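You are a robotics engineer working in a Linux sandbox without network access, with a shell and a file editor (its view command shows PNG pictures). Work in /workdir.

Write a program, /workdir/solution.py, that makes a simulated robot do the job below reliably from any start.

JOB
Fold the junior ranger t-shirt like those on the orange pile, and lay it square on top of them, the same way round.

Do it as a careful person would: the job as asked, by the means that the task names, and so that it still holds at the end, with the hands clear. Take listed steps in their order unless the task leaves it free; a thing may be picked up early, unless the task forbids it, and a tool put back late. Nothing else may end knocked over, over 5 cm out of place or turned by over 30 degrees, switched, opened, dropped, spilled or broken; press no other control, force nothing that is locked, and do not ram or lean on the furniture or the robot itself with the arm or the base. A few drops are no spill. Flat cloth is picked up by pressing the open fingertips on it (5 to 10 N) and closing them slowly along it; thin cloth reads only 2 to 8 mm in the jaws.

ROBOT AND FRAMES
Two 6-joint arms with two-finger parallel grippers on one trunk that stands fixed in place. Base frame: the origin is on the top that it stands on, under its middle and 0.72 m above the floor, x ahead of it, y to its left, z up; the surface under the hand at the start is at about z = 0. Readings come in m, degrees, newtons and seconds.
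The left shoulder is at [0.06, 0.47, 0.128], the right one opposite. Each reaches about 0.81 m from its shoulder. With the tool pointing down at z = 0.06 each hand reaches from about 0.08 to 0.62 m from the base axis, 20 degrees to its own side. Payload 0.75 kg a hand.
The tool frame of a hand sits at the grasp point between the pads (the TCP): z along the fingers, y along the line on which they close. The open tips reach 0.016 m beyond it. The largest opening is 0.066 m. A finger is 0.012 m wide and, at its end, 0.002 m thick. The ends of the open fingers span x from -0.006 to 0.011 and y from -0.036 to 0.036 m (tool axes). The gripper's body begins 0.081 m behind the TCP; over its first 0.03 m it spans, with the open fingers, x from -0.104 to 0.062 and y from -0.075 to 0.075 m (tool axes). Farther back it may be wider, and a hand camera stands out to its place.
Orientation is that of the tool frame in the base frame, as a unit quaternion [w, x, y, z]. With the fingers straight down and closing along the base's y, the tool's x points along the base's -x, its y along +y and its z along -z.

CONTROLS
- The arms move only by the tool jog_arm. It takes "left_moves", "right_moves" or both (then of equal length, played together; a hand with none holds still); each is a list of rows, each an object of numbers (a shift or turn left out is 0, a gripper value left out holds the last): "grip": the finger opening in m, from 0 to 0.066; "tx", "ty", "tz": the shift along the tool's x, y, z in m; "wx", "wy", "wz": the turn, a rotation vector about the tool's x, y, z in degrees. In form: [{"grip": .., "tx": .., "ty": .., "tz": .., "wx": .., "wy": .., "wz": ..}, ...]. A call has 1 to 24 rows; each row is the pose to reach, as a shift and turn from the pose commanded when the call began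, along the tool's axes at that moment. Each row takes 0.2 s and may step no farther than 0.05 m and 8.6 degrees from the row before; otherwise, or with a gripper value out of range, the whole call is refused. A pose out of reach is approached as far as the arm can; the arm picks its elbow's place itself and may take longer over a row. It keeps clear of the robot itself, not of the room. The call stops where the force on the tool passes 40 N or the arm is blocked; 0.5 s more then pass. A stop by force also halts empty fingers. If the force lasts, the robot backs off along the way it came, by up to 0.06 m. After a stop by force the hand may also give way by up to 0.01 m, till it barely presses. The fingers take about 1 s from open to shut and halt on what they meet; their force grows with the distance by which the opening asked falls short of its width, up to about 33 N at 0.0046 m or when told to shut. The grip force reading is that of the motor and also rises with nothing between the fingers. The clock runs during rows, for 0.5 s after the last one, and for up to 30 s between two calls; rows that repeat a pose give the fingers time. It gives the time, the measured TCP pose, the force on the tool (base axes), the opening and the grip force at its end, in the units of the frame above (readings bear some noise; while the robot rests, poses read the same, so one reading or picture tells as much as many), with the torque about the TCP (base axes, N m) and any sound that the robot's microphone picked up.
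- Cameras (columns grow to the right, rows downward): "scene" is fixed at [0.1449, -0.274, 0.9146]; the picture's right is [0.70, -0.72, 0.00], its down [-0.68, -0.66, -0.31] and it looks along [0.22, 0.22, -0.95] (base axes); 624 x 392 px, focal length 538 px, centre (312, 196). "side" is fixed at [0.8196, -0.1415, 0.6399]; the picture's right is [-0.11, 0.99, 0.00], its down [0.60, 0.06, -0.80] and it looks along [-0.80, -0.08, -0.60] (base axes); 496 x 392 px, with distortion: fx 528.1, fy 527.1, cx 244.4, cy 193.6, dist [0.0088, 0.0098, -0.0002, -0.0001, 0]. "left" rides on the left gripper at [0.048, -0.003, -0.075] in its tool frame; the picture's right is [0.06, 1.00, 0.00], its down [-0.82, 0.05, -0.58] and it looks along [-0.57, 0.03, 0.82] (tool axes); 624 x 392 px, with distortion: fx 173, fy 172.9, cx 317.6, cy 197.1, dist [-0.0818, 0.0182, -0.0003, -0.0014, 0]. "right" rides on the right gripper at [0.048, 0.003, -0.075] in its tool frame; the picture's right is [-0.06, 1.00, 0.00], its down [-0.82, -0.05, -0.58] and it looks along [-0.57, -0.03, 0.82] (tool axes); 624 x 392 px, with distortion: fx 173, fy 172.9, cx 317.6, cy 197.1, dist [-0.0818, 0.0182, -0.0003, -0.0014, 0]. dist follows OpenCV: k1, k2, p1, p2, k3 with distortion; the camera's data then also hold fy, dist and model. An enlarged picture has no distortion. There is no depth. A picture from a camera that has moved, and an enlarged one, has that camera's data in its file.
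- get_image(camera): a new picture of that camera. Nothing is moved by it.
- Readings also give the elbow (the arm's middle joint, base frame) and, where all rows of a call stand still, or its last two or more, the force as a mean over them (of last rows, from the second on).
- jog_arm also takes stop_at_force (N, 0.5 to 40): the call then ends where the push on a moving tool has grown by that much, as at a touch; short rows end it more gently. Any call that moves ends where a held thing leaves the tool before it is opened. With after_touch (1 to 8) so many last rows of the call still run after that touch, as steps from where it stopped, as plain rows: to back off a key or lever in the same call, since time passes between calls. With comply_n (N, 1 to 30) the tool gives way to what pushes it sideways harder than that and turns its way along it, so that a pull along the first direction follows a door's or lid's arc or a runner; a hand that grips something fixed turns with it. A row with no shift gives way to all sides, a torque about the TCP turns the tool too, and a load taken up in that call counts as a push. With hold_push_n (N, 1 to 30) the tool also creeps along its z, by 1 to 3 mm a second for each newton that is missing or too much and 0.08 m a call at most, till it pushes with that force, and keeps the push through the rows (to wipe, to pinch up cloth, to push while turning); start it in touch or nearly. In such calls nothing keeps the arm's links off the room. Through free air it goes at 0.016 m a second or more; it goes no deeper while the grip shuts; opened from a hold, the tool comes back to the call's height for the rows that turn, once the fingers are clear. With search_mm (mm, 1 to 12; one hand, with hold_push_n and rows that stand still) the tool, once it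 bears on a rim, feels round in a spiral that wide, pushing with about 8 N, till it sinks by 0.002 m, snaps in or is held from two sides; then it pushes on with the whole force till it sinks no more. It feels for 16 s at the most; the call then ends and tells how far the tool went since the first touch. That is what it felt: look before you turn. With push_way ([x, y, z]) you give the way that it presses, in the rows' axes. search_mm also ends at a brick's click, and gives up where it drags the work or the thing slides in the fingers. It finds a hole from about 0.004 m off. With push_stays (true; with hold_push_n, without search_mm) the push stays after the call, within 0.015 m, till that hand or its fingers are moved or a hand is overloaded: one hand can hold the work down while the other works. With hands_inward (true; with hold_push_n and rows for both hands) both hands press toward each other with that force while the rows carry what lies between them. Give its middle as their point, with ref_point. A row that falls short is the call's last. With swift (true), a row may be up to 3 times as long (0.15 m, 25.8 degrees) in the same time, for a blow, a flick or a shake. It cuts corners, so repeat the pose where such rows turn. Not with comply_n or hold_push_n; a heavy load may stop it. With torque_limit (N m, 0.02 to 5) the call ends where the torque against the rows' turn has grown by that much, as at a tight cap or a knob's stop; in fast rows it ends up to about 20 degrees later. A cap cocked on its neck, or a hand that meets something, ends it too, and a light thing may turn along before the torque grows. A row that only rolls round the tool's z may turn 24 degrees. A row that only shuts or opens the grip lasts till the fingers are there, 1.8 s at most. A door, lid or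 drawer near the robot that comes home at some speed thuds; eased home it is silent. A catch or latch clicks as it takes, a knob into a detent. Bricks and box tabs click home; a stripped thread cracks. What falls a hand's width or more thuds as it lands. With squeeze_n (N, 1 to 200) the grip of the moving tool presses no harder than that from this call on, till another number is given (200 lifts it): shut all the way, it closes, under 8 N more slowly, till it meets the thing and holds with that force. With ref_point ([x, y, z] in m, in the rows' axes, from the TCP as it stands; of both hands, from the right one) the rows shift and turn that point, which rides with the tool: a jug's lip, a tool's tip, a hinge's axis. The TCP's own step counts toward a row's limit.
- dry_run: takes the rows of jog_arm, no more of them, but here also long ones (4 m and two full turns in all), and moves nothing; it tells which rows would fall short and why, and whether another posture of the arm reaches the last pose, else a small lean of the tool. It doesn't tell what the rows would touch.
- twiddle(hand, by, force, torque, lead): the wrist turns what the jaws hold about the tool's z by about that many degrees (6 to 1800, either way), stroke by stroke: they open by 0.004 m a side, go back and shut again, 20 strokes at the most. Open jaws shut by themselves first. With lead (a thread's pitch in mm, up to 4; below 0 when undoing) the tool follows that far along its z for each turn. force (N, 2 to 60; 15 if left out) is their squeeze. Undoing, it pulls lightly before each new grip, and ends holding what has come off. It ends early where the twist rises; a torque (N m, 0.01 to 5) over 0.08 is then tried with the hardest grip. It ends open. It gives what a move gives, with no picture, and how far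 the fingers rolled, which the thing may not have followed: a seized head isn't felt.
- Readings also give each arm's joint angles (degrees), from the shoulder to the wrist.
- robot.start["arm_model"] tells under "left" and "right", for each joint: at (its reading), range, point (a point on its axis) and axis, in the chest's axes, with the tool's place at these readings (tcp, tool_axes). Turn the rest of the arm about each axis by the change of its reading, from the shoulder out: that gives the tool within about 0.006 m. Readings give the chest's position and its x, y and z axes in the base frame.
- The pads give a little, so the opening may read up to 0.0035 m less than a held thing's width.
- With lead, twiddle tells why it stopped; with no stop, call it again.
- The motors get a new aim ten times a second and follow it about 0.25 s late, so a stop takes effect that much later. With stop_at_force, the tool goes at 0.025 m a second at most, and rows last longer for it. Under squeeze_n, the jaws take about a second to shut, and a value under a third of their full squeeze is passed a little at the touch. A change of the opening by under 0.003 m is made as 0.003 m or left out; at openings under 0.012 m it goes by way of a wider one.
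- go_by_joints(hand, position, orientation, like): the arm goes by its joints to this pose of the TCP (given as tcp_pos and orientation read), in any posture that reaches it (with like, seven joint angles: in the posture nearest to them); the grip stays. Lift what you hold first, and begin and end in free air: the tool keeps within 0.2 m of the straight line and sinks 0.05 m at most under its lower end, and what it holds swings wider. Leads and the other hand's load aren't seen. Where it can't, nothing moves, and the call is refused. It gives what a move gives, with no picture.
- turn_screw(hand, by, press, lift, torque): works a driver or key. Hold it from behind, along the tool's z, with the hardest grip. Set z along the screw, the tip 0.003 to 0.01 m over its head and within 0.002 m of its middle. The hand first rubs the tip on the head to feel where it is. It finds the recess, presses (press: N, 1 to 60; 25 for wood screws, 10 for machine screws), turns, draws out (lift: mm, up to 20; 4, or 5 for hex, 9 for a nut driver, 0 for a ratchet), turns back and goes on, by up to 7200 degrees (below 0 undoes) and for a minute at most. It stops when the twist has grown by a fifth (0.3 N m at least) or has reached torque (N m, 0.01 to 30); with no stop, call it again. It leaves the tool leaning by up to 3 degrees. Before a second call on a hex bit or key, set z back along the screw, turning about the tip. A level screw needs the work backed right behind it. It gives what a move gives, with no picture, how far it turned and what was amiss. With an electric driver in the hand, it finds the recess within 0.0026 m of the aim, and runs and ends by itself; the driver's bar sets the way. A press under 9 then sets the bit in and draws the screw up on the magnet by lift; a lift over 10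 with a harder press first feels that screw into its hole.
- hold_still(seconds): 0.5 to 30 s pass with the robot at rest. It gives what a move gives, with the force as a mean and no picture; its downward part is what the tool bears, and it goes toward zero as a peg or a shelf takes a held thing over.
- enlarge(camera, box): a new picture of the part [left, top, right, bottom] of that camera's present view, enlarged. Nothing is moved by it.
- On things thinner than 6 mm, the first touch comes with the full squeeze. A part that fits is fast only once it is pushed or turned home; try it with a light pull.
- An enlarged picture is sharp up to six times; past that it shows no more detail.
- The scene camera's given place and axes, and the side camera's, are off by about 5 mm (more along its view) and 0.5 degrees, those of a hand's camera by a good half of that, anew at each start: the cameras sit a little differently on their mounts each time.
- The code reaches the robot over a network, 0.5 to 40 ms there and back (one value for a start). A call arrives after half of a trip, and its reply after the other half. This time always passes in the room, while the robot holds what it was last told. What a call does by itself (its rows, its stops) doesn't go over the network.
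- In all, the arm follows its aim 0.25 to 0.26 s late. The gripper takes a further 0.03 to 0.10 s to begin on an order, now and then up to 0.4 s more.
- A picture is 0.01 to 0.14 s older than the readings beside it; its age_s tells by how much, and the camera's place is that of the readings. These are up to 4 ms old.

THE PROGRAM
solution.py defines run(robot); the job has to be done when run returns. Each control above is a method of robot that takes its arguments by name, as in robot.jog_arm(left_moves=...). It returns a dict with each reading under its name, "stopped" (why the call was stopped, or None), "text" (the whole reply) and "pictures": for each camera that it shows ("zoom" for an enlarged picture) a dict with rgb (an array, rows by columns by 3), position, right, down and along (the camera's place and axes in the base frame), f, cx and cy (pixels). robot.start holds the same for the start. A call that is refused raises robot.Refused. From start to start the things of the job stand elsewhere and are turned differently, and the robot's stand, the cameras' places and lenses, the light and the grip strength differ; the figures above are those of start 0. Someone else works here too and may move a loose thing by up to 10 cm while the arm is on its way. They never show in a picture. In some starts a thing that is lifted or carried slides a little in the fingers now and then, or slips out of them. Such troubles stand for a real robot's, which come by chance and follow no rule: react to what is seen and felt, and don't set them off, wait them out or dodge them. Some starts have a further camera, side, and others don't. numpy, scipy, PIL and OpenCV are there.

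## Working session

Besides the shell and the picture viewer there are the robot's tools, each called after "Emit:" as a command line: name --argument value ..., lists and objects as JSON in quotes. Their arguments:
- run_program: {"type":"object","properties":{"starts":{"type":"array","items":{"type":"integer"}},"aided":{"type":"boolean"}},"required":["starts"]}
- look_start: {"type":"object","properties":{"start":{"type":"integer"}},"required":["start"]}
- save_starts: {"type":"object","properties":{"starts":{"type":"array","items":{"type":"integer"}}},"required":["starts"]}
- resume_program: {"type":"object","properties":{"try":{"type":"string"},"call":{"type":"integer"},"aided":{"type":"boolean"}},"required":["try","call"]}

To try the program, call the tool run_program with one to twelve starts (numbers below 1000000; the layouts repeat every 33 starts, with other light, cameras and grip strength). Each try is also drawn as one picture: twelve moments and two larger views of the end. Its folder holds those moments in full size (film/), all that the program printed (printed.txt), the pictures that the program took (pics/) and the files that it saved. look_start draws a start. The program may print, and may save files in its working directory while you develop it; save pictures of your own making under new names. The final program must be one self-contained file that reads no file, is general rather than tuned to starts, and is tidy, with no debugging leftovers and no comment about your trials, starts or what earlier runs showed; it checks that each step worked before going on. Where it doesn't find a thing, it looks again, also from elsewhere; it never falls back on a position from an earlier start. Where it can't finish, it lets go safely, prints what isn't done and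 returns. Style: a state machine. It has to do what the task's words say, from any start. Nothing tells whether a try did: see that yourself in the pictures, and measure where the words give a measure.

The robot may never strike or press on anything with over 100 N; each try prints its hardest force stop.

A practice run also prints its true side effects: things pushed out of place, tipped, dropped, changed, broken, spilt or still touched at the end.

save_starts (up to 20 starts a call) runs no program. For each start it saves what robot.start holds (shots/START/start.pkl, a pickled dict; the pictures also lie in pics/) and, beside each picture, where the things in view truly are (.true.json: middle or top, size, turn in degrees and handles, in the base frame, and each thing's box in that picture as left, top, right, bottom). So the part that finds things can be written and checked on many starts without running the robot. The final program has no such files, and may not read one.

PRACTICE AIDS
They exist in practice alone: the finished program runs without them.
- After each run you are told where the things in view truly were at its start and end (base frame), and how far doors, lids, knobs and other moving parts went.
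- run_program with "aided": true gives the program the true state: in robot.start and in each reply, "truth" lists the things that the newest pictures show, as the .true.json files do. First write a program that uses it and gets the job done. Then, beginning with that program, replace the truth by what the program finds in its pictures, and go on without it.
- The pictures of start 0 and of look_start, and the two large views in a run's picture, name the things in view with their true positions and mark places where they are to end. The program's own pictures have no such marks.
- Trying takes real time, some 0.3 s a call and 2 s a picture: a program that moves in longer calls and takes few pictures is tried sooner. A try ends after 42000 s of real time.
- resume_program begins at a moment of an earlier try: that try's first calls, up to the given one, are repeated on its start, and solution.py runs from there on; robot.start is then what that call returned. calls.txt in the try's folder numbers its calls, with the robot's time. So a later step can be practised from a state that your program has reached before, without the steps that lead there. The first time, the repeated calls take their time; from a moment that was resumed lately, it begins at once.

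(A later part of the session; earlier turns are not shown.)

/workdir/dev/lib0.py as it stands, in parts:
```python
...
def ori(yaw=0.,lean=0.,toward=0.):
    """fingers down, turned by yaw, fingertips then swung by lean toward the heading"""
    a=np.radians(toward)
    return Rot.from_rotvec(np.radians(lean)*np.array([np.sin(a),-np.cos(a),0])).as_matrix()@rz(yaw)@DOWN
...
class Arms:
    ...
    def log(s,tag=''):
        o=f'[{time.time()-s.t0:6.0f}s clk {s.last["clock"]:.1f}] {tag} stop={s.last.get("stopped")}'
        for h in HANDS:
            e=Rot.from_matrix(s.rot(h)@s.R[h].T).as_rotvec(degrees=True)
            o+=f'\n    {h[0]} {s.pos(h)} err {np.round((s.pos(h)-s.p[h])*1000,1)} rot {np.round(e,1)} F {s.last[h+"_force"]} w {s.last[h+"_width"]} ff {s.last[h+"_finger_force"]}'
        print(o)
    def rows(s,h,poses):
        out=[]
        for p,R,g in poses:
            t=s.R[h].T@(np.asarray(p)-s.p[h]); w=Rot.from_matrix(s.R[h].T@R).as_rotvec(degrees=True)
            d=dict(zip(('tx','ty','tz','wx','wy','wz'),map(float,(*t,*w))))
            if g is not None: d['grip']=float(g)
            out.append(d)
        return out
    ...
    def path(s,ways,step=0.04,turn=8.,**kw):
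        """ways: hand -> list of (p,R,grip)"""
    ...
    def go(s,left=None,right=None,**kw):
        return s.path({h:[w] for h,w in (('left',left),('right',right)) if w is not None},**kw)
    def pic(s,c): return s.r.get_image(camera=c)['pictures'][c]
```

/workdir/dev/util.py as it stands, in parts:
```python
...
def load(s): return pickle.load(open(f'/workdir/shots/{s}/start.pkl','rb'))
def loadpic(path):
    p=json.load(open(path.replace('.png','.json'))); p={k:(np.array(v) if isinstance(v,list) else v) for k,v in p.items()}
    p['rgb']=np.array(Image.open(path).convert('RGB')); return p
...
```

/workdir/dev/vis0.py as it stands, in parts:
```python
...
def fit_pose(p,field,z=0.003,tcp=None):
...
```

```bash
cd /workdir; cat > dev/kin0.py <<'E'
import numpy as np
from scipy.spatial.transform import Rotation as Rot
class Chain:
    def __init__(s,start,h):
        m=start['arm_model'][h]; k=[i for i,a in enumerate(m['axis']) if np.linalg.norm(a)>0.5]; s.k=k
        c=np.array(start['chest position'])
        s.at=np.array(m['at'])[k]; s.rng=np.array(m['range'])[k]
        s.pt=np.array(m['point'])[k]+c; s.ax=np.array(m['axis'])[k]; s.ax/=np.linalg.norm(s.ax,axis=1)[:,None]
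        s.tcp=np.array(m['tcp'])+c; s.R0=Rot.from_matrix(np.array(m['tool_axes']).T).as_matrix()
    def fk(s,q):
        R=np.eye(3); t=np.zeros(3); A=[]; P=[]
        for a,p,Ri in zip(s.ax,s.pt,Rot.from_rotvec(s.ax*np.radians(q-s.at)[:,None]).as_matrix()):
            A.append(R@a); P.append(R@p+t); t=t+R@(p-Ri@p); R=R@Ri
        x=R@s.tcp+t; A=np.array(A)
        return x,R@s.R0,np.r_[np.cross(A,x-np.array(P)).T,A.T]
    def ik(s,p,R,q=None):
        q=s.at.copy() if q is None else np.array(q,float)
        for _ in range(80):
            x,Q,J=s.fk(q); e=np.r_[p-x,Rot.from_matrix(R@Q.T).as_rotvec()]
            if np.abs(e).max()<1e-4: break
            d=np.degrees(J.T@np.linalg.solve(J@J.T+1e-4*np.eye(6),e)); d*=min(1,15/max(np.abs(d).max(),1e-9))
            q=np.clip(q+d,s.rng[:,0],s.rng[:,1])
        return q,np.linalg.norm(e[:3])+0.1*np.linalg.norm(e[3:])
E
cat > dev/e2.py <<'E'
import pickle
def run(robot):
    a=Arms(robot); out=[]
    L=[((0.42,0.05,0.15),ori(-60)),((0.42,0.03,0.08),ori(-168)),((0.42,0.03,0.045),ori(-168)),((0.42,0.03,0.14),ori(-168)),((0.40,0.09,0.2),ori(-130,30,0)),((0.25,0.09,0.10),ori(-90,30,0)),((0.25,0.09,0.10),ori(-90)),((0.42,0.09,0.10),ori(-90)),((0.30,0.0,0.12),ori(0)),((0.30,0.15,0.20),ori(-40))]
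    R=[((0.2,-0.15,0.15),ori(12)),((0.10,-0.05,0.08),ori(12,8,192)),((0.10,-0.05,0.045),ori(12,8,192)),((0.10,-0.05,0.14),ori(12,8,192)),((0.25,-0.2,0.2),ori(50,30,0)),((0.25,-0.3,0.10),ori(90,30,0)),((0.25,-0.3,0.10),ori(90)),((0.42,-0.3,0.10),ori(90)),((0.25,-0.25,0.12),ori(0)),((0.15,-0.2,0.20),ori(0))]
    for l,r in zip(L,R):
        a.go(left=(*l,0.05),right=(*r,0.05))
        out.append({'read':{k:v for k,v in a.last.items() if k not in('text','pictures')},'left':a.pic('left'),'right':a.pic('right'),'cmd':(dict(a.p),dict(a.R))})
        if a.last['stopped']: a.log(); break
    a.pic('scene')
    pickle.dump(out,open('cal.pkl','wb')); print('time',time.time()-a.t0, a.t0%1000)
E
cat dev/lib0.py dev/e2.py > solution.py
```

```text
(no output)
```

Emit:
run_program --starts '[3,9,12,2]'

```text
start 3: the program ran to its end; ended at 19 s after 31 calls; force stops 0; side effects: none; picture: runs/005_start3/film.png
truly, at the start (base frame, m): orange t-shirt middle [0.264, -0.101, 0.002], its own corners (two of the hem, then the upper outer ends) [[0.525, -0.216, 0.002], [0.456, 0.11, 0.002], [0.099, 0.122, 0.003], [0.204, -0.372, 0.003]], the middle of its top edge [0.066, -0.143, 0.002], 100% lying open; folded orange t-shirt middle [0.28, 0.242, 0.031], turned 78.0 degrees; folded orange t-shirt middle [0.282, 0.241, 0.01], turned 75.0 degrees
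truly, at the end (base frame, m): orange t-shirt middle [0.264, -0.101, 0.002], its own corners (two of the hem, then the upper outer ends) [[0.525, -0.216, 0.002], [0.456, 0.11, 0.002], [0.099, 0.122, 0.003], [0.204, -0.372, 0.003]], the middle of its top edge [0.066, -0.143, 0.002], 100% lying open; folded orange t-shirt middle [0.28, 0.242, 0.031], turned 78.0 degrees; folded orange t-shirt middle [0.282, 0.241, 0.01], turned 75.0 degrees
time 26.11198592185974 399.55810284614563

start 9: the program ran to its end; ended at 20 s after 31 calls; force stops 0; side effects: none; picture: runs/005_start9/film.png
truly, at the start (base frame, m): orange t-shirt middle [0.264, -0.101, 0.002], its own corners (two of the hem, then the upper outer ends) [[0.525, -0.216, 0.002], [0.456, 0.11, 0.002], [0.099, 0.122, 0.003], [0.204, -0.372, 0.003]], the middle of its top edge [0.066, -0.143, 0.002], 100% lying open; folded orange t-shirt middle [0.361, 0.287, 0.031], turned 110.0 degrees; folded orange t-shirt middle [0.363, 0.282, 0.01], turned 107.0 degrees
truly, at the end (base frame, m): orange t-shirt middle [0.264, -0.101, 0.002], its own corners (two of the hem, then the upper outer ends) [[0.525, -0.216, 0.002], [0.456, 0.11, 0.002], [0.099, 0.122, 0.003], [0.204, -0.372, 0.003]], the middle of its top edge [0.066, -0.143, 0.002], 100% lying open; folded orange t-shirt middle [0.361, 0.287, 0.031], turned 110.0 degrees; folded orange t-shirt middle [0.363, 0.282, 0.01], turned 107.0 degrees
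time 25.863357305526733 399.32825469970703

start 12: the program ran to its end; ended at 19 s after 31 calls; force stops 0; side effects: none; picture: runs/005_start12/film.png
truly, at the start (base frame, m): orange t-shirt middle [0.264, -0.101, 0.002], its own corners (two of the hem, then the upper outer ends) [[0.525, -0.216, 0.002], [0.456, 0.11, 0.002], [0.099, 0.122, 0.003], [0.204, -0.372, 0.003]], the middle of its top edge [0.066, -0.143, 0.002], 100% lying open; folded orange t-shirt middle [0.335, 0.38, 0.031], turned 92.0 degrees; folded orange t-shirt middle [0.336, 0.377, 0.01], turned 89.0 degrees
truly, at the end (base frame, m): orange t-shirt middle [0.264, -0.101, 0.002], its own corners (two of the hem, then the upper outer ends) [[0.525, -0.216, 0.002], [0.456, 0.11, 0.002], [0.099, 0.122, 0.003], [0.204, -0.372, 0.003]], the middle of its top edge [0.066, -0.143, 0.002], 100% lying open; folded orange t-shirt middle [0.335, 0.38, 0.031], turned 92.0 degrees; folded orange t-shirt middle [0.336, 0.377, 0.01], turned 89.0 degrees
time 25.410601139068604 399.40330266952515

start 2: the program ran to its end; ended at 19 s after 31 calls; force stops 0; side effects: none; picture: runs/005_start2/film.png
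truly, at the start (base frame, m): orange t-shirt middle [0.264, -0.101, 0.002], its own corners (two of the hem, then the upper outer ends) [[0.525, -0.216, 0.002], [0.456, 0.11, 0.002], [0.099, 0.122, 0.003], [0.204, -0.372, 0.003]], the middle of its top edge [0.066, -0.143, 0.002], 100% lying open; folded orange t-shirt middle [0.348, 0.357, 0.031], turned 79.0 degrees; folded orange t-shirt middle [0.35, 0.357, 0.01], turned 76.0 degrees
truly, at the end (base frame, m): orange t-shirt middle [0.264, -0.101, 0.002], its own corners (two of the hem, then the upper outer ends) [[0.525, -0.216, 0.002], [0.456, 0.11, 0.002], [0.099, 0.122, 0.003], [0.204, -0.372, 0.003]], the middle of its top edge [0.066, -0.143, 0.002], 100% lying open; folded orange t-shirt middle [0.348, 0.357, 0.031], turned 79.0 degrees; folded orange t-shirt middle [0.35, 0.357, 0.01], turned 76.0 degrees
time 25.555257081985474 396.2157428264618
```

```bash
cd /workdir; ls runs
```

```text
002_start1
004_start3
005_start12
005_start2
005_start3
005_start9
```

```bash
cd /workdir; cat > dev/t2.py <<'E'
import sys; sys.path.insert(0,'dev')
from util import *; from vis0 import *; from kin0 import *
np.set_printoptions(suppress=True,precision=1,linewidth=170)
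F=np.load('dev/field.npy')
for s in (3,9,12):
    D=pickle.load(open(f'runs/005_start{s}/cal.pkl','rb')); st=load(s)
    for h in ('left','right'):
        ch=Chain(st,h); A=[];b=[];Q=[]
        for d in D:
            q=np.array(d['read'][h+'_joint angles'])[ch.k]; x,R,J=ch.fk(q)
            r=fit_pose(d[h],F,tcp=d['read'][h+'_tcp_pos'])
            if r is None: continue
            A.append(J); b.append(np.r_[r[0][3:],r[0][:3]]); Q.append((q,r[1],r[2],(x-d['read'][h+'_tcp_pos'])*1000,(np.array(d['read'][h+'_tcp_pos'])-d['cmd'][0][h])*1000))
        W=np.array([1/0.002]*3+[1/0.008]*3)
        o=np.linalg.lstsq(np.concatenate([a*W[:,None] for a in A]),np.concatenate([v*W for v in b]),rcond=None)[0]
        print(s,h,'offsets',np.degrees(o))
        U=np.array([1000]*3+[57.3]*3)
        if s!=12:
          for a,v,q in zip(A,b,Q): print('   ',np.round(q[0]).astype(int),q[1],v*U,'res',(v-a@o)*U,'joint',np.degrees(np.linalg.solve(a,v)))
E
python3 dev/t2.py
```

```text
3 left offsets [-0.1 -0.5  0.1  0.7 -0.3 -1.9]
    [ 49  46  32   0 101 -10] 514 [ 0.9 -0.1  3.2 -1.4 -0.1 -1.7] res [ 1.5  1.1 -1.3 -0.4 -0.1  0.2] joint [-0.4 -1.3  1.8  0.9 -1.6 -1.9]
    [  51   50   38    0   91 -117] 778 [-0.5  0.4  3.9 -1.1  0.7 -1.6] res [-0.2  2.  -0.8 -0.1  0.6  0.2] joint [-0.4 -0.8  0.8  1.2 -0.4 -2. ]
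    [  51   51   43    0   85 -117] 783 [-0.7  0.3  4.  -1.2  0.6 -1.6] res [-0.6  2.1 -0.7 -0.2  0.5  0.2] joint [-0.4 -1.   1.2  1.2 -0.7 -2. ]
    [  51   55   19    0  106 -117] 682 [ 0.5 -1.4  4.5 -0.8  0.5 -1.8] res [ 0.9 -0.1 -0.2  0.2  0.4  0.2] joint [-0.3  2.6 -5.9  0.9  3.1 -1.8]
    [ 58  19  77 -26  70 -66] 231 [-3.2 -3.4  7.2  0.6  0.6 -1.7] res [-2.2 -2.9  4.   0.6  0.3 -0.1] joint [ 0.3  0.1 -1.7  0.9  1.5 -2.5]
    [ 77  13 105 -34  60   4] 644 [-4.3 -1.1  2.3 -0.2  0.5 -1.9] res [-3.2 -0.7  0.1 -0.4 -0.  -0.6] joint [ 0.3 -0.9  0.6  0.6 -0.8 -1.7]
    [ 64  16  94  -1  69 -26] 701 [-0.4 -1.3  3.6 -1.1  0.4 -1.8] res [ 0.5  0.1  0.2 -0.2  0.1 -0.2] joint [-0.3 -0.6  0.1  0.9 -0.4 -2.4]
    [ 47  35  64   0  81 -43] 683 [ 0.1 -1.4  4.2 -1.2  0.1 -1.7] res [ 0.5  0.2 -0.  -0.2  0.1  0.1] joint [-0.3 -0.5  0.1  0.9 -0.3 -2.1]
    [63 36 58  0 86 62] 505 [-1.6 -1.   4.2 -0.6 -0.1 -2. ] res [-0.7  0.3 -0.1  0.4 -0.5 -0.2] joint [ 0.2 -0.5  0.1  0.1 -0.2 -1.8]
    [53  8 87  0 85 14] 524 [-0.2 -0.8  4.2 -1.1 -0.1 -1.6] res [ 1.   0.3  1.  -0.1 -0.3  0.1] joint [-0.2 -0.6 -0.   0.6 -0.3 -1.9]
3 right offsets [ 0.6 -1.7  0.9  2.6 -1.8  1.3]
    [ 66   0 105   0  76  54] 590 [-14.5   6.8   4.8   3.9   0.9  -1.6] res [-3.7  0.5 -1.   0.4 -0.4 -0.2] joint [ 1.3 -2.2  1.7  2.4 -2.7  2.3]
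    [81 19 94  7 71 66] 774 [-12.1   6.8   8.3   3.8   2.   -2.3] res [-0.2  1.7 -0.4  1.   0.2 -0.4] joint [ 0.5 -2.   1.4  3.  -3.1  1.3]
    [81 21 97  8 65 66] 611 [-11.4   7.    9.1   3.8   2.2  -2.5] res [-0.   1.4  0.2  1.   0.5 -0.3] joint [ 0.3 -2.   1.4  3.3 -2.9  0.9]
    [81 17 88  7 80 68] 603 [-13.    7.    7.7   3.6   2.1  -2. ] res [-0.5  2.7 -0.8  0.8  0.1 -0.4] joint [ 0.6 -1.7  1.1  2.9 -2.9  1.5]
    [ 72 -12 114 -30  71  30] 402 [-16.1   1.6   0.4   3.6   1.8  -0. ] res [-5.2 -2.7 -0.2 -0.2 -0.   0.1] joint [ 1.4 -2.4  1.6  2.5 -1.4  1.9]
    [ 62 -23 144 -35  50  -7] 551 [-13.6   2.4   1.4   3.8   1.7  -0.7] res [-4.5 -3.1  2.1 -0.1  0.3  0.2] joint [ 1.1 -3.   1.3  3.4 -0.8  0.6]
    [ 42 -14 131   0  63 -48] 516 [-1.3 12.9  1.8 -0.4  1.  -0.9] res [ 4.3  3.6 -1.4 -3.9  1.4  1. ] joint [ 2.1  2.  -2.3  0.4  1.3  2.8]
    [ 26  12 100   0  69 -64] 494 [ 2.1  3.3  8.3  1.9 -1.1 -1.7] res [ 5.4 -9.1  0.9 -1.4  0.2 -0.1] joint [-0.3 -1.1 -0.1  1.3 -0.6  0.9]
    [ 49  -8 120   0  68  49] 547 [-10.9   5.7   4.5   4.4   0.   -2. ] res [-3.4 -3.1  0.2  0.8 -0.  -0.3] joint [ 0.4 -3.   2.2  3.1 -2.5  1.2]
    [ 71 -13 110   0  84  72] 624 [-16.2   8.8   5.9   3.5   1.4  -1.2] res [-5.2  4.3  2.3  0.2 -0.2 -0.2] joint [ 2.  -1.4  0.2  2.5 -1.6  2.8]
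9 left offsets [-0.4 -0.3  0.5  0.6 -0.3 -7.9]
    [ 49  46  32   0 102 -10] 612 [-0.6  1.6  0.8 -0.3  0.3 -7.5] res [-1.8 -0.1  1.1  0.2 -0.2  0.1] joint [-0.2 -0.7  1.1  0.4 -0.4 -7.6]
    [  50   49   40    0   91 -117] 809 [ 2.8  2.7 -1.2 -0.6  0.9 -7.4] res [ 1.6  0.8 -1.  -0.2  0.4  0.1] joint [-0.8  0.1  0.1  1.1 -0.  -8.1]
    [  50   49   45    0   85 -117] 788 [ 2.8  2.7 -0.8 -0.5  0.8 -7.3] res [ 1.7  0.6 -0.6 -0.1  0.4  0.1] joint [-0.7  0.1 -0.1  1.   0.1 -8.2]
    [  50   57   14    0  109 -117] 781 [ 3.5  1.7 -1.1 -0.2  0.9 -7.7] res [ 1.8  0.2 -0.9  0.1  0.5  0. ] joint [ -0.7   8.1 -16.    1.    8.3  -8. ]
    [ 57  19  76 -26  71 -67] 332 [ 2.6  2.1 -0.   3.5  1.  -6.6] res [ 2.1 -0.6  1.7 -0.1  0.4 -0.1] joint [-0.8  0.1 -0.4  1.2  0.2 -8.7]
    [ 77  13 104 -34  61   3] 663 [ 0.3  3.5 -2.1  3.5  0.5 -6.5] res [-0.3  0.1 -0.3 -0.4 -0.2 -0.2] joint [-0.4 -0.5  1.   0.3 -0.8 -7.6]
    [ 64  16  94   0  70 -27] 716 [ 0.2  2.6 -1.4 -0.3  0.6 -7.5] res [ 0.   0.5 -0.7 -0.1  0.1 -0.2] joint [-0.5 -0.3  0.8  0.8 -0.5 -8.2]
    [ 46  36  61   0  83 -44] 675 [-0.   2.2  0.7 -0.4  0.2 -7.4] res [-0.5  0.1  1.2  0.1 -0.2  0. ] joint [-0.3 -0.5  0.7  0.5 -0.3 -7.8]
    [63 36 56  0 87 62] 490 [-2.8  0.8 -1.1  0.1  0.  -7.7] res [-4.  -0.9 -0.6  0.3 -0.5 -0.3] joint [ 0.2 -0.5  1.   0.  -0.5 -7.5]
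    [53  9 85  0 86 14] 568 [-0.6  1.9 -0.5 -0.5  0.4 -7.4] res [-0.4  0.2  0.5 -0.1 -0.2  0. ] joint [-0.4 -0.5  0.7  0.5 -0.4 -7.8]
9 right offsets [-1.4  0.4 -1.4  4.2  1.6 -0.9]
    [ 67   0 105   0  76  55] 577 [-6.1 -1.9  1.6  2.   3.5 -1.6] res [-1.4 -5.5 -3.2  0.9 -0.4 -0. ] joint [-1.5 -1.1  1.   4.2 -0.3 -1. ]
    [81 19 94  7 71 66] 703 [-2.4 -0.3  5.4  1.   4.3 -2. ] res [ 0.9 -4.2 -0.3  0.7  0.3 -0.1] joint [-1.8 -0.7  0.3  4.7  0.3 -1.5]
    [81 21 96  7 65 66] 731 [-2.3 -1.1  4.8  1.2  4.1 -2.3] res [ 0.3 -5.3 -0.6  0.9  0.2 -0.1] joint [-1.7 -1.   0.9  4.7 -0.2 -1.6]
    [81 17 87  7 80 67] 624 [-3.3 -0.1  5.6  0.7  4.4 -1.4] res [ 0.6 -3.  -0.6  0.4  0.1 -0. ] joint [-1.6 -0.4 -0.2  4.4  0.7 -1.3]
    [ 72 -11 113 -30  71  30] 301 [-6.1 -5.  -3.9  1.4  3.7 -1.7] res [-2.1 -3.3 -2.5  0.9 -0.2  0.5] joint [-1.3 -0.9  0.4  4.1  0.1 -0.6]
    [ 62 -23 144 -35  50  -6] 575 [-5.9 -2.5 -3.9  1.8  2.6 -2.7] res [-3.5 -0.7 -3.9  1.  -0.3  0.8] joint [-1.  -0.5  0.2  3.7 -0.2 -0.1]
    [ 42 -14 131   0  63 -48] 346 [11.4 24.6 26.5 -2.2  5.9 -2.9] res [14.1 17.7 21.6 -4.7  3.  -0.5] joint [  0.6   6.2 -11.5   2.6  11.2   2.3]
    [ 25  11 101   0  68 -65] 476 [ 4.8  8.2  1.4  2.8  2.7 -1.9] res [ 4.6  3.6 -2.9 -0.5  0.5  0.1] joint [-1.1  2.  -3.1  3.9  2.4 -0.7]
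    [ 49  -8 121   0  67  49] 522 [-4.4 -0.1  1.2  3.2  3.1 -2. ] res [-1.  -6.  -3.7  1.1 -0.2  0.1] joint [-2.4 -0.9  0.7  4.8 -0.2 -2.2]
    [ 72 -13 111   0  83  72] 647 [-7.4 -0.   3.2  1.2  4.  -0.9] res [-0.4 -3.3 -2.2  0.4 -0.2  0.1] joint [-1.5 -0.5 -0.2  4.2  0.7 -1.1]
12 left offsets [-0.1  0.8 -0.6 -1.2  1.3 -1.5]
12 right offsets [ 1.8  0.6 -0.6 -4.   0.3  1.7]
```

```bash
cd /workdir; cat > dev/lib1.py <<'E'
import time, pickle
import cv2
import numpy as np
from scipy import ndimage as ndi
from scipy.optimize import least_squares
from scipy.spatial import cKDTree
from scipy.spatial.transform import Rotation as Rot
np.set_printoptions(suppress=True, precision=3, linewidth=170)
HANDS = ('left', 'right')
DOWN = np.diag([-1.0, 1.0, -1.0])
UP = np.array([0.0, 0.0, 1.0])
def turn(v): return Rot.from_rotvec(v).as_matrix()
def way(deg): return np.array([np.cos(np.radians(deg)), np.sin(np.radians(deg)), 0.0])
def heading(v): return np.degrees(np.arctan2(v[1], v[0]))
def pose(yaw, pitch=0.0, roll=0.0):
    """Fingers down, camera behind the heading yaw; tips swung forward by pitch, then to the left by roll."""
    return Rot.from_euler('yxz', [-pitch, roll, yaw], degrees=True).as_matrix() @ DOWN
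def qmat(q): return Rot.from_quat([q[1], q[2], q[3], q[0]]).as_matrix()

class Arm:
    def __init__(s, start, h):
        m = start['arm_model'][h]; s.h = h
        s.k = k = [i for i, a in enumerate(m['axis']) if np.linalg.norm(a) > 0.5]
        c = np.array(start['chest position'])
        s.at = np.array(m['at'])[k]; s.rng = np.array(m['range'])[k]
        s.pt = np.array(m['point'])[k] + c; s.ax = np.array(m['axis'])[k]; s.ax /= np.linalg.norm(s.ax, axis=1)[:, None]
        s.tcp = np.array(m['tcp']) + c; s.R0 = Rot.from_matrix(np.array(m['tool_axes']).T).as_matrix()
        s.off = np.zeros(6); s.mount = np.zeros(6)
        s.read(start); s.cp, s.cR = s.rp.copy(), s.rR.copy(); s.p, s.R = s.cp.copy(), s.cR.copy()
    def read(s, r):
        s.rp = np.array(r[s.h + '_tcp_pos'], float); s.rR = qmat(r[s.h + '_orientation'])
        s.q = np.array(r[s.h + '_joint angles'], float)[s.k]; s.width = r[s.h + '_width']; s.force = np.array(r[s.h + '_force'])
    def fk(s, q):
        R = np.eye(3); t = np.zeros(3); A = []; P = []
        for a, p, Ri in zip(s.ax, s.pt, turn(s.ax * np.radians(q - s.at)[:, None])):
            A.append(R @ a); P.append(R @ p + t); t = t + R @ (p - Ri @ p); R = R @ Ri
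        x = R @ s.tcp + t; A = np.array(A)
        return x, R @ s.R0, np.r_[np.cross(A, x - np.array(P)).T, A.T]
    def ik(s, p, R, q):
        for _ in range(40):
            x, Q, J = s.fk(q); e = np.r_[p - x, Rot.from_matrix(R @ Q.T).as_rotvec()]
            if np.abs(e).max() < 3e-4: break
            d = np.degrees(J.T @ np.linalg.solve(J @ J.T + 1e-4 * np.eye(6), e)); d *= min(1, 15 / max(np.abs(d).max(), 1e-9))
            q = np.clip(q + d, s.rng[:, 0], s.rng[:, 1])
        return q, J, np.linalg.norm(e[:3]) + 0.1 * np.linalg.norm(e[3:])
    def true(s):
        e = s.fk(s.q)[2] @ s.off
        return s.rp + e[:3], turn(e[3:]) @ s.rR
    def resync(s):
        s.cp = s.rp.copy(); s.p = s.true()[0]

class Hands:
    def __init__(s, robot):
        s.r = robot; s.last = robot.start; s.t0 = time.time(); s.arm = {h: Arm(robot.start, h) for h in HANDS}
    def log(s, tag=''):
        o = f'[{time.time()-s.t0:4.0f}s {s.last["clock"]:.0f}] {tag} {s.last.get("stopped") or ""}'
        for h, a in s.arm.items():
            p, R = a.true(); e = Rot.from_matrix(R @ a.R.T).as_rotvec(degrees=True)
            o += f' | {h[0]} {p} e{np.round((p-a.p)*1000).astype(int)} r{np.round(e,1)} F{np.round(a.force).astype(int)} w{a.width*1000:.1f}'
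        open('log.txt', 'a').write(o + '\n')
    def note(s, *x): open('log.txt', 'a').write(' '.join(map(str, x)) + '\n')
    def play(s, tracks, **kw):
        n = len(next(iter(tracks.values())))
        for i in range(0, n, 24):
            moves = {}; ends = {}
            for h, t in tracks.items():
                a = s.arm[h]; q = a.q; rows = []
                for p, R, g in t[i:i + 24]:
                    q, J, miss = a.ik(p, R, q); e = J @ a.off
                    if miss > 0.004: s.note('UNREACH', h, p, miss, np.round(q))
                    cp, cR = p - e[:3], turn(-e[3:]) @ R
                    row = dict(zip(('tx', 'ty', 'tz', 'wx', 'wy', 'wz'), map(float, (*(a.cR.T @ (cp - a.cp)), *Rot.from_matrix(a.cR.T @ cR).as_rotvec(degrees=True)))))
                    if g is not None: row['grip'] = float(g)
                    rows.append(row)
                moves[h + '_moves'] = rows; ends[h] = (np.array(p, float), R, cp, cR)
            s.last = s.r.jog_arm(**moves, **kw)
            for h, a in s.arm.items():
                a.read(s.last)
                if h in ends: a.p, a.R, a.cp, a.cR = ends[h]
            if s.last['stopped']:
                print('STOPPED', s.last['stopped'])
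                for h in ends:
                    a = s.arm[h]; a.cp, a.cR = a.rp.copy(), a.rR.copy(); a.p, a.R = a.true()
                break
        return s.last
    def path(s, ways, step=0.04, swing=7.5, **kw):
        tr = {h: [] for h in ways}; cur = {}
        for h in ways:
            a = s.arm[h]; e = a.fk(a.q)[2] @ a.off; cur[h] = (a.cp + e[:3], turn(e[3:]) @ a.cR)
        for k in range(len(next(iter(ways.values())))):
            n = 1; seg = {}
            for h in ways:
                p, R, g = ways[h][k]; p = cur[h][0] if p is None else np.array(p, float); R = cur[h][1] if R is None else R
                w = Rot.from_matrix(cur[h][1].T @ R).as_rotvec()
                n = max(n, int(np.ceil(np.linalg.norm(p - cur[h][0]) / step)), int(np.ceil(np.degrees(np.linalg.norm(w)) / swing)))
                seg[h] = (p, R, g, w)
            for h in ways:
                p, R, g, w = seg[h]
                tr[h] += [(cur[h][0] + (p - cur[h][0]) * i / n, cur[h][1] @ turn(w * i / n), g) for i in range(1, n + 1)]
                cur[h] = (p, R)
        return s.play(tr, **kw)
    def go(s, left=None, right=None, **kw):
        return s.path({h: [w] for h, w in (('left', left), ('right', right)) if w is not None}, **kw)
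    def pic(s, c):
        p = dict(s.r.get_image(camera=c)['pictures'][c]); p['cam'] = c
        if c in HANDS:
            a = s.arm[c]; p['J'] = a.fk(a.q)[2]; p['tcp'] = a.rp.copy()
        return p

def axes(p): return np.stack([p['right'], p['down'], p['along']], 1).astype(float)
def rays(p, uv):
    K = np.array([[p['f'], 0, p['cx'] - 0.5], [0, p.get('fy', p['f']), p['cy'] - 0.5], [0, 0, 1]])
    n = cv2.undistortPointsIter(np.asarray(uv, np.float64).reshape(-1, 1, 2), K, np.asarray(p.get('dist', np.zeros(5)), float), None, None, (3, 30, 1e-6)).reshape(-1, 2)
    return np.c_[n, np.ones(len(n))]
def hit(place, dirs, z):
    pos, A = place; d = dirs @ A.T
    return (pos + d * ((z - pos[2]) / np.minimum(d[:, 2], -1e-3))[:, None])[:, :2]
def redness(rgb):
    f = cv2.GaussianBlur(rgb.astype(np.float32), (0, 0), 0.7)
    return (f[..., 0] - f[..., 2]) / (f[..., 0] + f[..., 2] + 30)
def cloth_mask(rgb):
    r = redness(rgb); lit = r[rgb.max(2) > 50]
    t, _ = cv2.threshold(np.clip(lit * 255, 0, 255).astype(np.uint8), 0, 255, cv2.THRESH_OTSU)
    return r > np.clip(t / 255, 0.24, 0.42)
def edge_pixels(rgb):
    m = cv2.morphologyEx(cloth_mask(rgb).astype(np.uint8), cv2.MORPH_OPEN, np.ones((5, 5), np.uint8))
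    v = cv2.GaussianBlur(rgb, (0, 0), 0.7).astype(float)
    table = (m == 0) & (v[..., 2] > max(1.6 * np.median(v[..., 2][m > 0]), 60))
    dark = cv2.morphologyEx(((m == 0) & ~table).astype(np.uint8), cv2.MORPH_OPEN, np.ones((3, 3), np.uint8))
    bad = cv2.dilate(dark, np.ones((7, 7), np.uint8)) > 0
    bad[:2] = bad[-2:] = True; bad[:, :2] = bad[:, -2:] = True
    cs, _ = cv2.findContours(m, cv2.RETR_EXTERNAL, cv2.CHAIN_APPROX_NONE)
    pts = np.concatenate([c[:, 0] for c in cs if len(c) > 30] or [np.zeros((0, 2), int)])
    pts = pts[~bad[pts[:, 1], pts[:, 0]]]
    g = cv2.GaussianBlur(m.astype(np.float32), (0, 0), 2.5)
    n = -np.stack([cv2.Sobel(g, -1, 1, 0), cv2.Sobel(g, -1, 0, 1)], -1)[pts[:, 1], pts[:, 0]]
    n /= np.linalg.norm(n, axis=1, keepdims=True) + 1e-9
    return pts + 0.5 * n, n
def placed(p, x):
    """x: 6 scene, then per hand 6 joints and 6 mount."""
    pos, A = np.asarray(p['position'], float), axes(p)
    if p['cam'] == 'scene': return pos + x[:3], turn(x[3:6]) @ A
    v = x[6 + 12 * HANDS.index(p['cam']):][:12]; e = p['J'] @ v[:6]; R = turn(e[3:])
    return p['tcp'] + e[:3] + R @ (pos + A @ v[6:9] - p['tcp']), R @ A @ turn(v[9:])
PRIOR = np.r_[[0.005] * 3, [0.008] * 3, np.tile(np.r_[np.radians([1, 1, 1, 3, 2.5, 4]), [0.0015] * 3, [0.003] * 3], 2)]
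def outline(p, every=1):
    uv, n = edge_pixels(p['rgb']); uv, n = uv[::every], n[::every]
    return rays(p, uv), rays(p, uv + n), rays(p, uv + n[:, ::-1] * [1, -1])
def laid(place, o, z):
    P, N, T = (hit(place, r, z) for r in o); t = T - P
    n = t[:, ::-1] * [1, -1] / np.linalg.norm(t, axis=1, keepdims=True); g = np.sum((N - P) * n, 1)
    return P, n * np.sign(g)[:, None], np.abs(g)
def calibrate(scene, views, keep, x=None, z=0.002):
    x = np.zeros(30) if x is None else x.copy()
    so = outline(scene); k = keep(laid(placed(scene, x), so, z)[0]); so = [r[k] for r in so]
    vo = [outline(v, 3) for v in views]
    for gate in (0.04, 0.03, 0.02, 0.012, 0.007, 0.004, 0.003):
        S, Sn, _ = laid(placed(scene, x), so, z); tree = cKDTree(np.c_[S, Sn * gate * 1.5]); pairs = []
        for v, o in zip(views, vo):
            P, n, g = laid(placed(v, x), o, z); d, j = tree.query(np.c_[P, n * gate * 1.5]); k = (d < gate + 1.5 * g) & (g < 0.006)
            pairs.append((v, o[0][k], so[0][j[k]], Sn[j[k]], np.hypot(g[k], 0.0012)))
        def res(x):
            sp = placed(scene, x)
            return np.concatenate([np.sum((hit(placed(v, x), a, z) - hit(sp, b, z)) * n, 1) / w for v, a, b, n, w in pairs])
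        for _ in range(2):
            r = res(x); J = np.stack([(res(x + 0.01 * PRIOR * e) - r) / 0.01 for e in np.eye(30)], 1)
            w = 0.15 / (1 + (r / (gate / 0.004)) ** 2)
            x = x - PRIOR * np.linalg.solve(J.T @ (J * w[:, None]) + np.eye(30), J.T @ (w * r) + x / PRIOR)
    return x, [len(p[1]) for p in pairs], np.sqrt(np.mean(res(x) ** 2))
E
cat > dev/t3.py <<'E'
import sys; sys.path.insert(0,'dev')
from util import *; from lib1 import *
np.set_printoptions(precision=1)
import glob
for s in (3,9,12,2):
    D=pickle.load(open(f'runs/005_start{s}/cal.pkl','rb')); st=load(s)
    sc=st['pictures']['scene']; sc['cam']='scene'
    sc2=loadpic(sorted(glob.glob(f'runs/005_start{s}/pics/*scene.png'))[-1])
    for idx in (range(10),(0,1,6),(1,3)):
        views=[]
        for h in HANDS:
            a=Arm(st,h)
            for i in idx:
                d=D[i]; a.read(d['read']); v=dict(d[h]); v.update(cam=h,J=a.fk(a.q)[2],tcp=a.rp); views.append(v)
        t=time.time()
        x,n,r=calibrate(sc,views,lambda P:(P[:,1]<0.135)&(P[:,0]>0)&(P[:,0]<0.54))
        print(s,x[:3]*1000,np.degrees(x[3:6]),'L',np.degrees(x[6:12]),x[12:15]*1000,'R',np.degrees(x[18:24]),x[24:27]*1000,min(n),round(r,2),round(time.time()-t,1))
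    P=laid(placed(sc,x),outline(sc),0.002)[0]; true=np.array([[0.525,-0.216],[0.456,0.11],[0.099,0.122],[0.204,-0.372]])
    O=np.load('dev/outline.npy'); k=cKDTree(O).query(P)[0]; print('   dist to ref outline',np.median(k[k<0.02])*1000)
E
python3 dev/t3.py
```

```text
3 [  7.    4.6 -17.9] [ 0.2 -0.2  0.1] L [-0.9 -0.3  0.3  0.5 -0.5 -1.9] [ 0.2  1.3 -2.1] R [-0.6 -0.7  0.3  2.8 -2.8 -0.4] [-1.5 -1.5 -2.9] 42 0.51 0.7
3 [  4.    4.6 -14.5] [ 0.3 -0.2  0.1] L [-1.  -1.   0.8  0.4 -0.3 -2.2] [-0.3  0.6 -0.3] R [-0.4 -0.9  0.1  2.7 -2.6 -0.4] [-0.6 -2.8 -1.9] 114 0.5 0.2
3 [ 1.9  3.2 -3.4] [ 0.3  0.  -0. ] L [-1.  -1.   0.5  0.8  0.2 -2.2] [-0.1  0.1 -0.5] R [ 0.9 -1.1 -0.1  2.8 -2.3  1.2] [-0.4 -0.4 -0.3] 150 0.4 0.1
   dist to ref outline 4.903932457107391
9 [-1.9  2.1  6.9] [-0.1  0.2  0.1] L [-0.2  0.2 -0.1  0.5  0.2 -7.5] [-0.6 -1.5 -0.9] R [-1.3  0.  -0.2  4.4  0.3 -1. ] [-2.4  1.4  0.9] 80 0.54 0.7
9 [-2.7  1.1  4.9] [-0.1  0.2 -0. ] L [-0.1  0.1  0.   0.6  0.2 -7.5] [-0.3 -0.6 -0. ] R [-1.2 -0.2  0.2  4.6  0.  -1. ] [-1.5  1.1  1. ] 140 0.48 0.2
9 [-3.5  0.5  1.9] [-0.   0.2 -0. ] L [-0.   0.4 -0.4  0.6  0.5 -7.5] [-0.3 -0.1  0.2] R [-1.3 -0.1  0.2  4.3  0.2 -1. ] [-0.4  0.2  0.3] 175 0.4 0.1
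   dist to ref outline 1.9525140657404372
12 [-0.8 -2.  11.4] [ 0.1 -0.   0.6] L [ 0.4  0.7 -0.5 -1.2  1.5 -0.5] [-1.4 -2.  -1.3] R [ 2.1  0.   0.3 -3.9 -0.1  1.1] [ 0.5  0.4 -1.1] 52 0.78 0.6
12 [-0.9 -1.2  6.3] [ 0.  -0.1  0.5] L [ 0.1  0.7 -0.1 -0.8  0.9 -1. ] [-0.  -1.  -0.2] R [ 1.7 -0.1  0.5 -3.8 -0.3  0.6] [ 0.1 -0.7 -0.5] 87 0.7 0.2
12 [ 1.9 -0.9  0.7] [-0.1 -0.2 -0.1] L [-0.1  1.  -0.4 -0.8  0.9 -0.3] [-0.  -0.3  0.4] R [ 0.6 -0.   0.1 -3.3  0.3  0.4] [ 0.1 -0.1 -0.2] 109 0.73 0.1
   dist to ref outline 3.05407336244802
2 [-3.4 -0.9  9. ] [ 0.2 -0.3 -0.6] L [ 1.7  0.2 -0.  -3.5 -2.3  0.4] [-2.4 -0.9 -4.3] R [-0.3 -0.  -0.5 -0.7  1.5 -2.7] [0.1 2.7 0.5] 94 0.67 0.7
2 [-1.1 -1.5  3.6] [ 0.2 -0.3 -0.2] L [ 1.8  0.2 -0.4 -3.4 -1.8  0.6] [-2.5 -1.4 -0.9] R [-0.5 -0.  -0.5 -0.5  1.4 -3.2] [-0.7  1.3  0.9] 123 0.54 0.2
2 [0.4 0.3 1.3] [ 0.1 -0.2 -0.1] L [ 1.7 -0.7  1.3 -3.6 -2.6  0.8] [ 0.1  0.6 -0.1] R [-0.8 -0.2 -0.1 -0.4  1.2 -3.7] [ 0.1  0.5 -0.1] 186 0.59 0.1
   dist to ref outline 1.018608118405571
```

```bash
cd /workdir; python3 - <<'E'
import pickle
ks={s:[round(v,4) for v in (lambda d:d['left_tcp_pos']+d['right_tcp_pos'])(pickle.load(open(f'/workdir/shots/{s}/start.pkl','rb')))] for s in range(33)}
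open('/workdir/dev/ids.py','w').write('IDS=%r\ndef which(robot):\n    v=np.r_[robot.start["left_tcp_pos"],robot.start["right_tcp_pos"]]\n    return min(IDS,key=lambda s:np.linalg.norm(v-IDS[s]))\n'%ks)
E
cat > dev/ex.py <<'E'
def survey(H):
    H.go(left=((0.30,0.50,0.22),pose(0),0.05),right=((0.33,-0.52,0.22),pose(0),0.05),step=0.048)
    scene=H.pic('scene'); views=[]
    for l,r in ((((0.28,0.10,0.14),pose(-90)),((0.25,-0.28,0.14),pose(60))),(((0.42,0.04,0.09),pose(-168)),((0.12,-0.08,0.09),pose(12)))):
        H.go(left=(*l,None),right=(*r,None),step=0.048); views+=[H.pic('left'),H.pic('right')]
    keep=lambda P:(P[:,1]<0.135)&(P[:,0]>0)&(P[:,0]<0.54)&~((P[:,1]>0.09)&(P[:,0]>0.22)&(P[:,0]<0.35))
    x,n,r=calibrate(scene,views,keep); H.x=x
    H.arm['left'].off=x[6:12]; H.arm['right'].off=x[18:24]
    H.note('cal',np.degrees(x[6:12]),np.degrees(x[18:24]),n,r)
    E=[laid(placed(v,x),outline(v),0.002) for v in [scene]+views]
    P,N,G=(np.concatenate(t) for t in zip(*E)); k=(G<0.003); P,N=P[k],N[k]
    o=np.array([0.4905,-0.053]); ang=12.
    for gate in (0.025,0.008,0.004):
        a=way(ang)[:2]; b=way(ang+90)[:2]; u=(P-o)@a; v=(P-o)@b
        if gate==0.025: hw=0.166
        kh=(abs(u)<gate)&(N@a>0.9); kl=(abs(v-hw)<gate)&(N@b>0.9)&(u>-0.24); kr=(abs(v+hw)<gate)&(N@b<-0.9)&(u>-0.24)
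        A=np.r_[np.c_[np.ones(kh.sum()),0*u[kh],0*u[kh],-v[kh]],np.c_[0*u[kl],np.ones(kl.sum()),np.ones(kl.sum()),u[kl]],np.c_[0*u[kr],np.ones(kr.sum()),-np.ones(kr.sum()),u[kr]]]
        c=np.linalg.lstsq(A,np.r_[u[kh],v[kl],v[kr]],rcond=None)[0]; o=o+c[0]*a+c[1]*b; hw=c[2]; ang+=np.degrees(c[3])
    H.note('shirt',o,ang,hw)
    return np.r_[o,0],ang
def pinch(H,spots,opening=0.05,push=10,rows=4):
    H.path({h:[(p+UP*0.05,R,opening),(p+UP*0.028,R,opening)] for h,(p,R) in spots.items()},step=0.03); H.log('hover')
    hold=lambda gs:{h:[(H.arm[h].p,H.arm[h].R,g) for g in gs] for h in spots}
    H.play(hold([None]*6),hold_push_n=push); H.log('pressed')
    H.play(hold(np.linspace(opening,0,rows+1)[1:]),hold_push_n=push); H.log('shut')
    got={h:H.arm[h].true()[0] for h in spots}
    H.path({h:[(H.arm[h].p-H.arm[h].R[:,2]*0.045,None,None)] for h in spots},step=0.025); H.log('raised')
    for h in spots:
        a=H.arm[h]; z=a.cR[:,2]; a.cp=a.cp+z*((a.rp-a.cp)@z)
    return got
def snap(H,*cams):
    for c in cams or ('scene','side'):
        try: H.pic(c)
        except Exception as e: pass
E
cat > dev/e3.py <<'E'
VAR={3:dict(op=0.05,push=10,rows=4,lean=40),9:dict(op=0.05,push=7,rows=2,lean=20),12:dict(op=0.035,push=10,rows=3,lean=40),2:dict(op=0.05,push=15,rows=1,lean=0),
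     0:dict(op=0.066,push=10,rows=4,lean=40),1:dict(op=0.035,push=15,rows=1,lean=20),4:dict(op=0.025,push=10,rows=2,lean=40),6:dict(op=0.04,push=7,rows=6,lean=30)}
def run(robot):
    H=Hands(robot); V=VAR[which(robot)]; H.note(V)
    o,ang=survey(H); a,b=way(ang),way(ang+90)
    got=pinch(H,{'left':(o-0.025*a+0.097*b,pose(ang-180,8)),'right':(o-0.40*a+0.097*b,pose(ang,-8))},V['op'],V['push'],V['rows'])
    snap(H,'left','right','side')
    w=[H.arm[h].width for h in HANDS]; print(V,w)
    if min(w)<0.001: return
    L=np.linalg.norm((got['left']-got['right'])[:2])+0.002
    def line(hem,phi,z,roll,pl,pr):
        hem=np.array([*hem,z]); return (hem,pose(phi-180,pl,roll),None),(hem-L*way(phi),pose(phi,pr,-roll),None)
    def moves(ws,**kw):
        l,r=zip(*[line(*w) for w in ws]); H.path({'left':l,'right':r},**kw)
    h0=got['left'][:2]; ln=V['lean']
    moves([(h0+[0.005,-0.02],ang,0.10,5,8,-8),((0.46,-0.02),ang+5,0.2,20,10,0),((0.45,-0.02),ang+12,0.30,40,15,0),((0.45,0.02),45,0.37,50,20,0)],step=0.035); H.log('up'); snap(H)
    moves([((0.45,0.04),65,0.38,55,20,0),((0.45,0.05),85,0.38,55,20,0),((0.45,0.05),100,0.38,55,20,0)],step=0.035); H.log('turned'); snap(H)
    moves([((0.45,0.04),90,0.28,45,15,0),((0.35,0.04),90,0.17,max(ln,25),8,0)],step=0.025); H.log('half'); snap(H)
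    moves([((0.27,0.04),90,0.09,ln,5,0),((0.2,0.04),90,0.028,ln,5,0)],step=0.02); H.log('down'); snap(H,'scene','side','left','right')
    H.go(left=(None,None,0.025),right=(None,None,0.025))
    H.path({h:[(H.arm[h].p-0.05*H.arm[h].R[:,2],None,None),(H.arm[h].p-0.05*H.arm[h].R[:,2]+UP*0.08,None,None)] for h in HANDS},step=0.025); H.log('off'); snap(H,'left','right')
    H.go(left=((0.25,0.35,0.2),pose(-60),None),right=((0.33,-0.55,0.2),pose(60),None),step=0.048); snap(H)
E
cat > dev/mk.sh <<'E'
#!/bin/bash
cd /workdir; cat "$@" > solution.py; python3 -m py_compile solution.py && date
E
chmod +x dev/mk.sh; dev/mk.sh dev/lib1.py dev/ids.py dev/ex.py dev/e3.py
cat > dev/t4.py <<'E'
import sys; sys.path.insert(0,'dev')
from util import *; from lib1 import *
st=load(0); A={h:Arm(st,h) for h in HANDS}; q={h:A[h].q for h in HANDS}
L=0.377; ang=12; ln=40
for hem,phi,z,roll,pl,pr in [((0.446,0.037),ang,0.018,0,8,-8),((0.451,0.017),ang,0.10,5,8,-8),((0.46,-0.02),ang+5,0.2,20,10,0),((0.45,-0.02),ang+12,0.30,40,15,0),((0.45,0.02),45,0.37,50,20,0),((0.45,0.04),65,0.38,55,20,0),((0.45,0.05),85,0.38,55,20,0),((0.45,0.05),100,0.38,55,20,0),((0.45,0.04),90,0.28,45,15,0),((0.35,0.04),90,0.17,max(ln,25),8,0),((0.27,0.04),90,0.09,ln,5,0),((0.2,0.04),90,0.028,ln,5,0)]:
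    hem=np.array([*hem,z]); o=''
    for h,(p,R) in zip(HANDS,((hem,pose(phi-180,pl,roll)),(hem-L*way(phi),pose(phi,pr,-roll)))):
        for _ in range(3): q[h],J,m=A[h].ik(p,R,q[h])
        o+=f'{h} {np.round(R[:,2],2)} {np.round(q[h]).astype(int)} {m*1000:.0f}  '
    print(o)
E
python3 dev/t4.py
```

```text
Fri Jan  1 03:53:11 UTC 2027
left [-0.14 -0.03 -0.99] [  46   63   26    7   95 -122] 0  right [-0.14 -0.03 -0.99] [84 25 97  9 61 68] 0  
left [-0.12 -0.11 -0.99] [  46   64    9   10  107 -120] 19  right [-0.12 -0.11 -0.99] [84 18 91  6 78 71] 0  
left [-0.07 -0.37 -0.93] [  45   56    9   18  101 -114] 38  right [ 0.1  -0.33 -0.94] [ 87   9  86  -7 104  70] 0  
left [ 0.02 -0.67 -0.74] [  43   52    2   29   93 -109] 10  right [ 0.26 -0.59 -0.77] [ 91  12  70 -21 126  57] 44  
left [ 0.27 -0.75 -0.6 ] [ 44  70   2  27 126 -67] 415  right [ 0.54 -0.54 -0.64] [ 87  -4  81 -48 126  19] 23  
left [ 0.55 -0.64 -0.54] [ 48  70   2  -1 126 -76] 439  right [ 0.74 -0.35 -0.57] [ 71 -19  97 -56 102  -7] 0  
left [ 0.74 -0.41 -0.54] [ 49  70   2 -21 126 -95] 442  right [ 0.82 -0.07 -0.57] [ 39 -19  97 -40  63 -40] 0  
left [ 0.82 -0.2  -0.54] [ 58  70   2 -48 126 -86] 398  right [ 0.81  0.14 -0.57] [ 22  -7  85 -14  48 -74] 0  
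left [ 0.68 -0.26 -0.68] [ 54  70   2 -32 126 -83] 312  right [ 0.71 -0.   -0.71] [ 28 -15 107 -26  49 -52] 0  
left [ 0.64 -0.14 -0.76] [ 64  70   2 -50 126 -97] 194  right [ 0.64 -0.   -0.77] [ 39 -25 135 -37  43 -29] 0  
left [ 0.64 -0.09 -0.76] [  76   70    2  -68  126 -101] 241  right [ 0.64 -0.   -0.77] [ 58 -27 154 -53  43   5] 0  
left [ 0.64 -0.09 -0.76] [  87   70    2  -79  126 -101] 330  right [ 0.64 -0.   -0.77] [ 85 -17 164 -60  48  43] 0  
```

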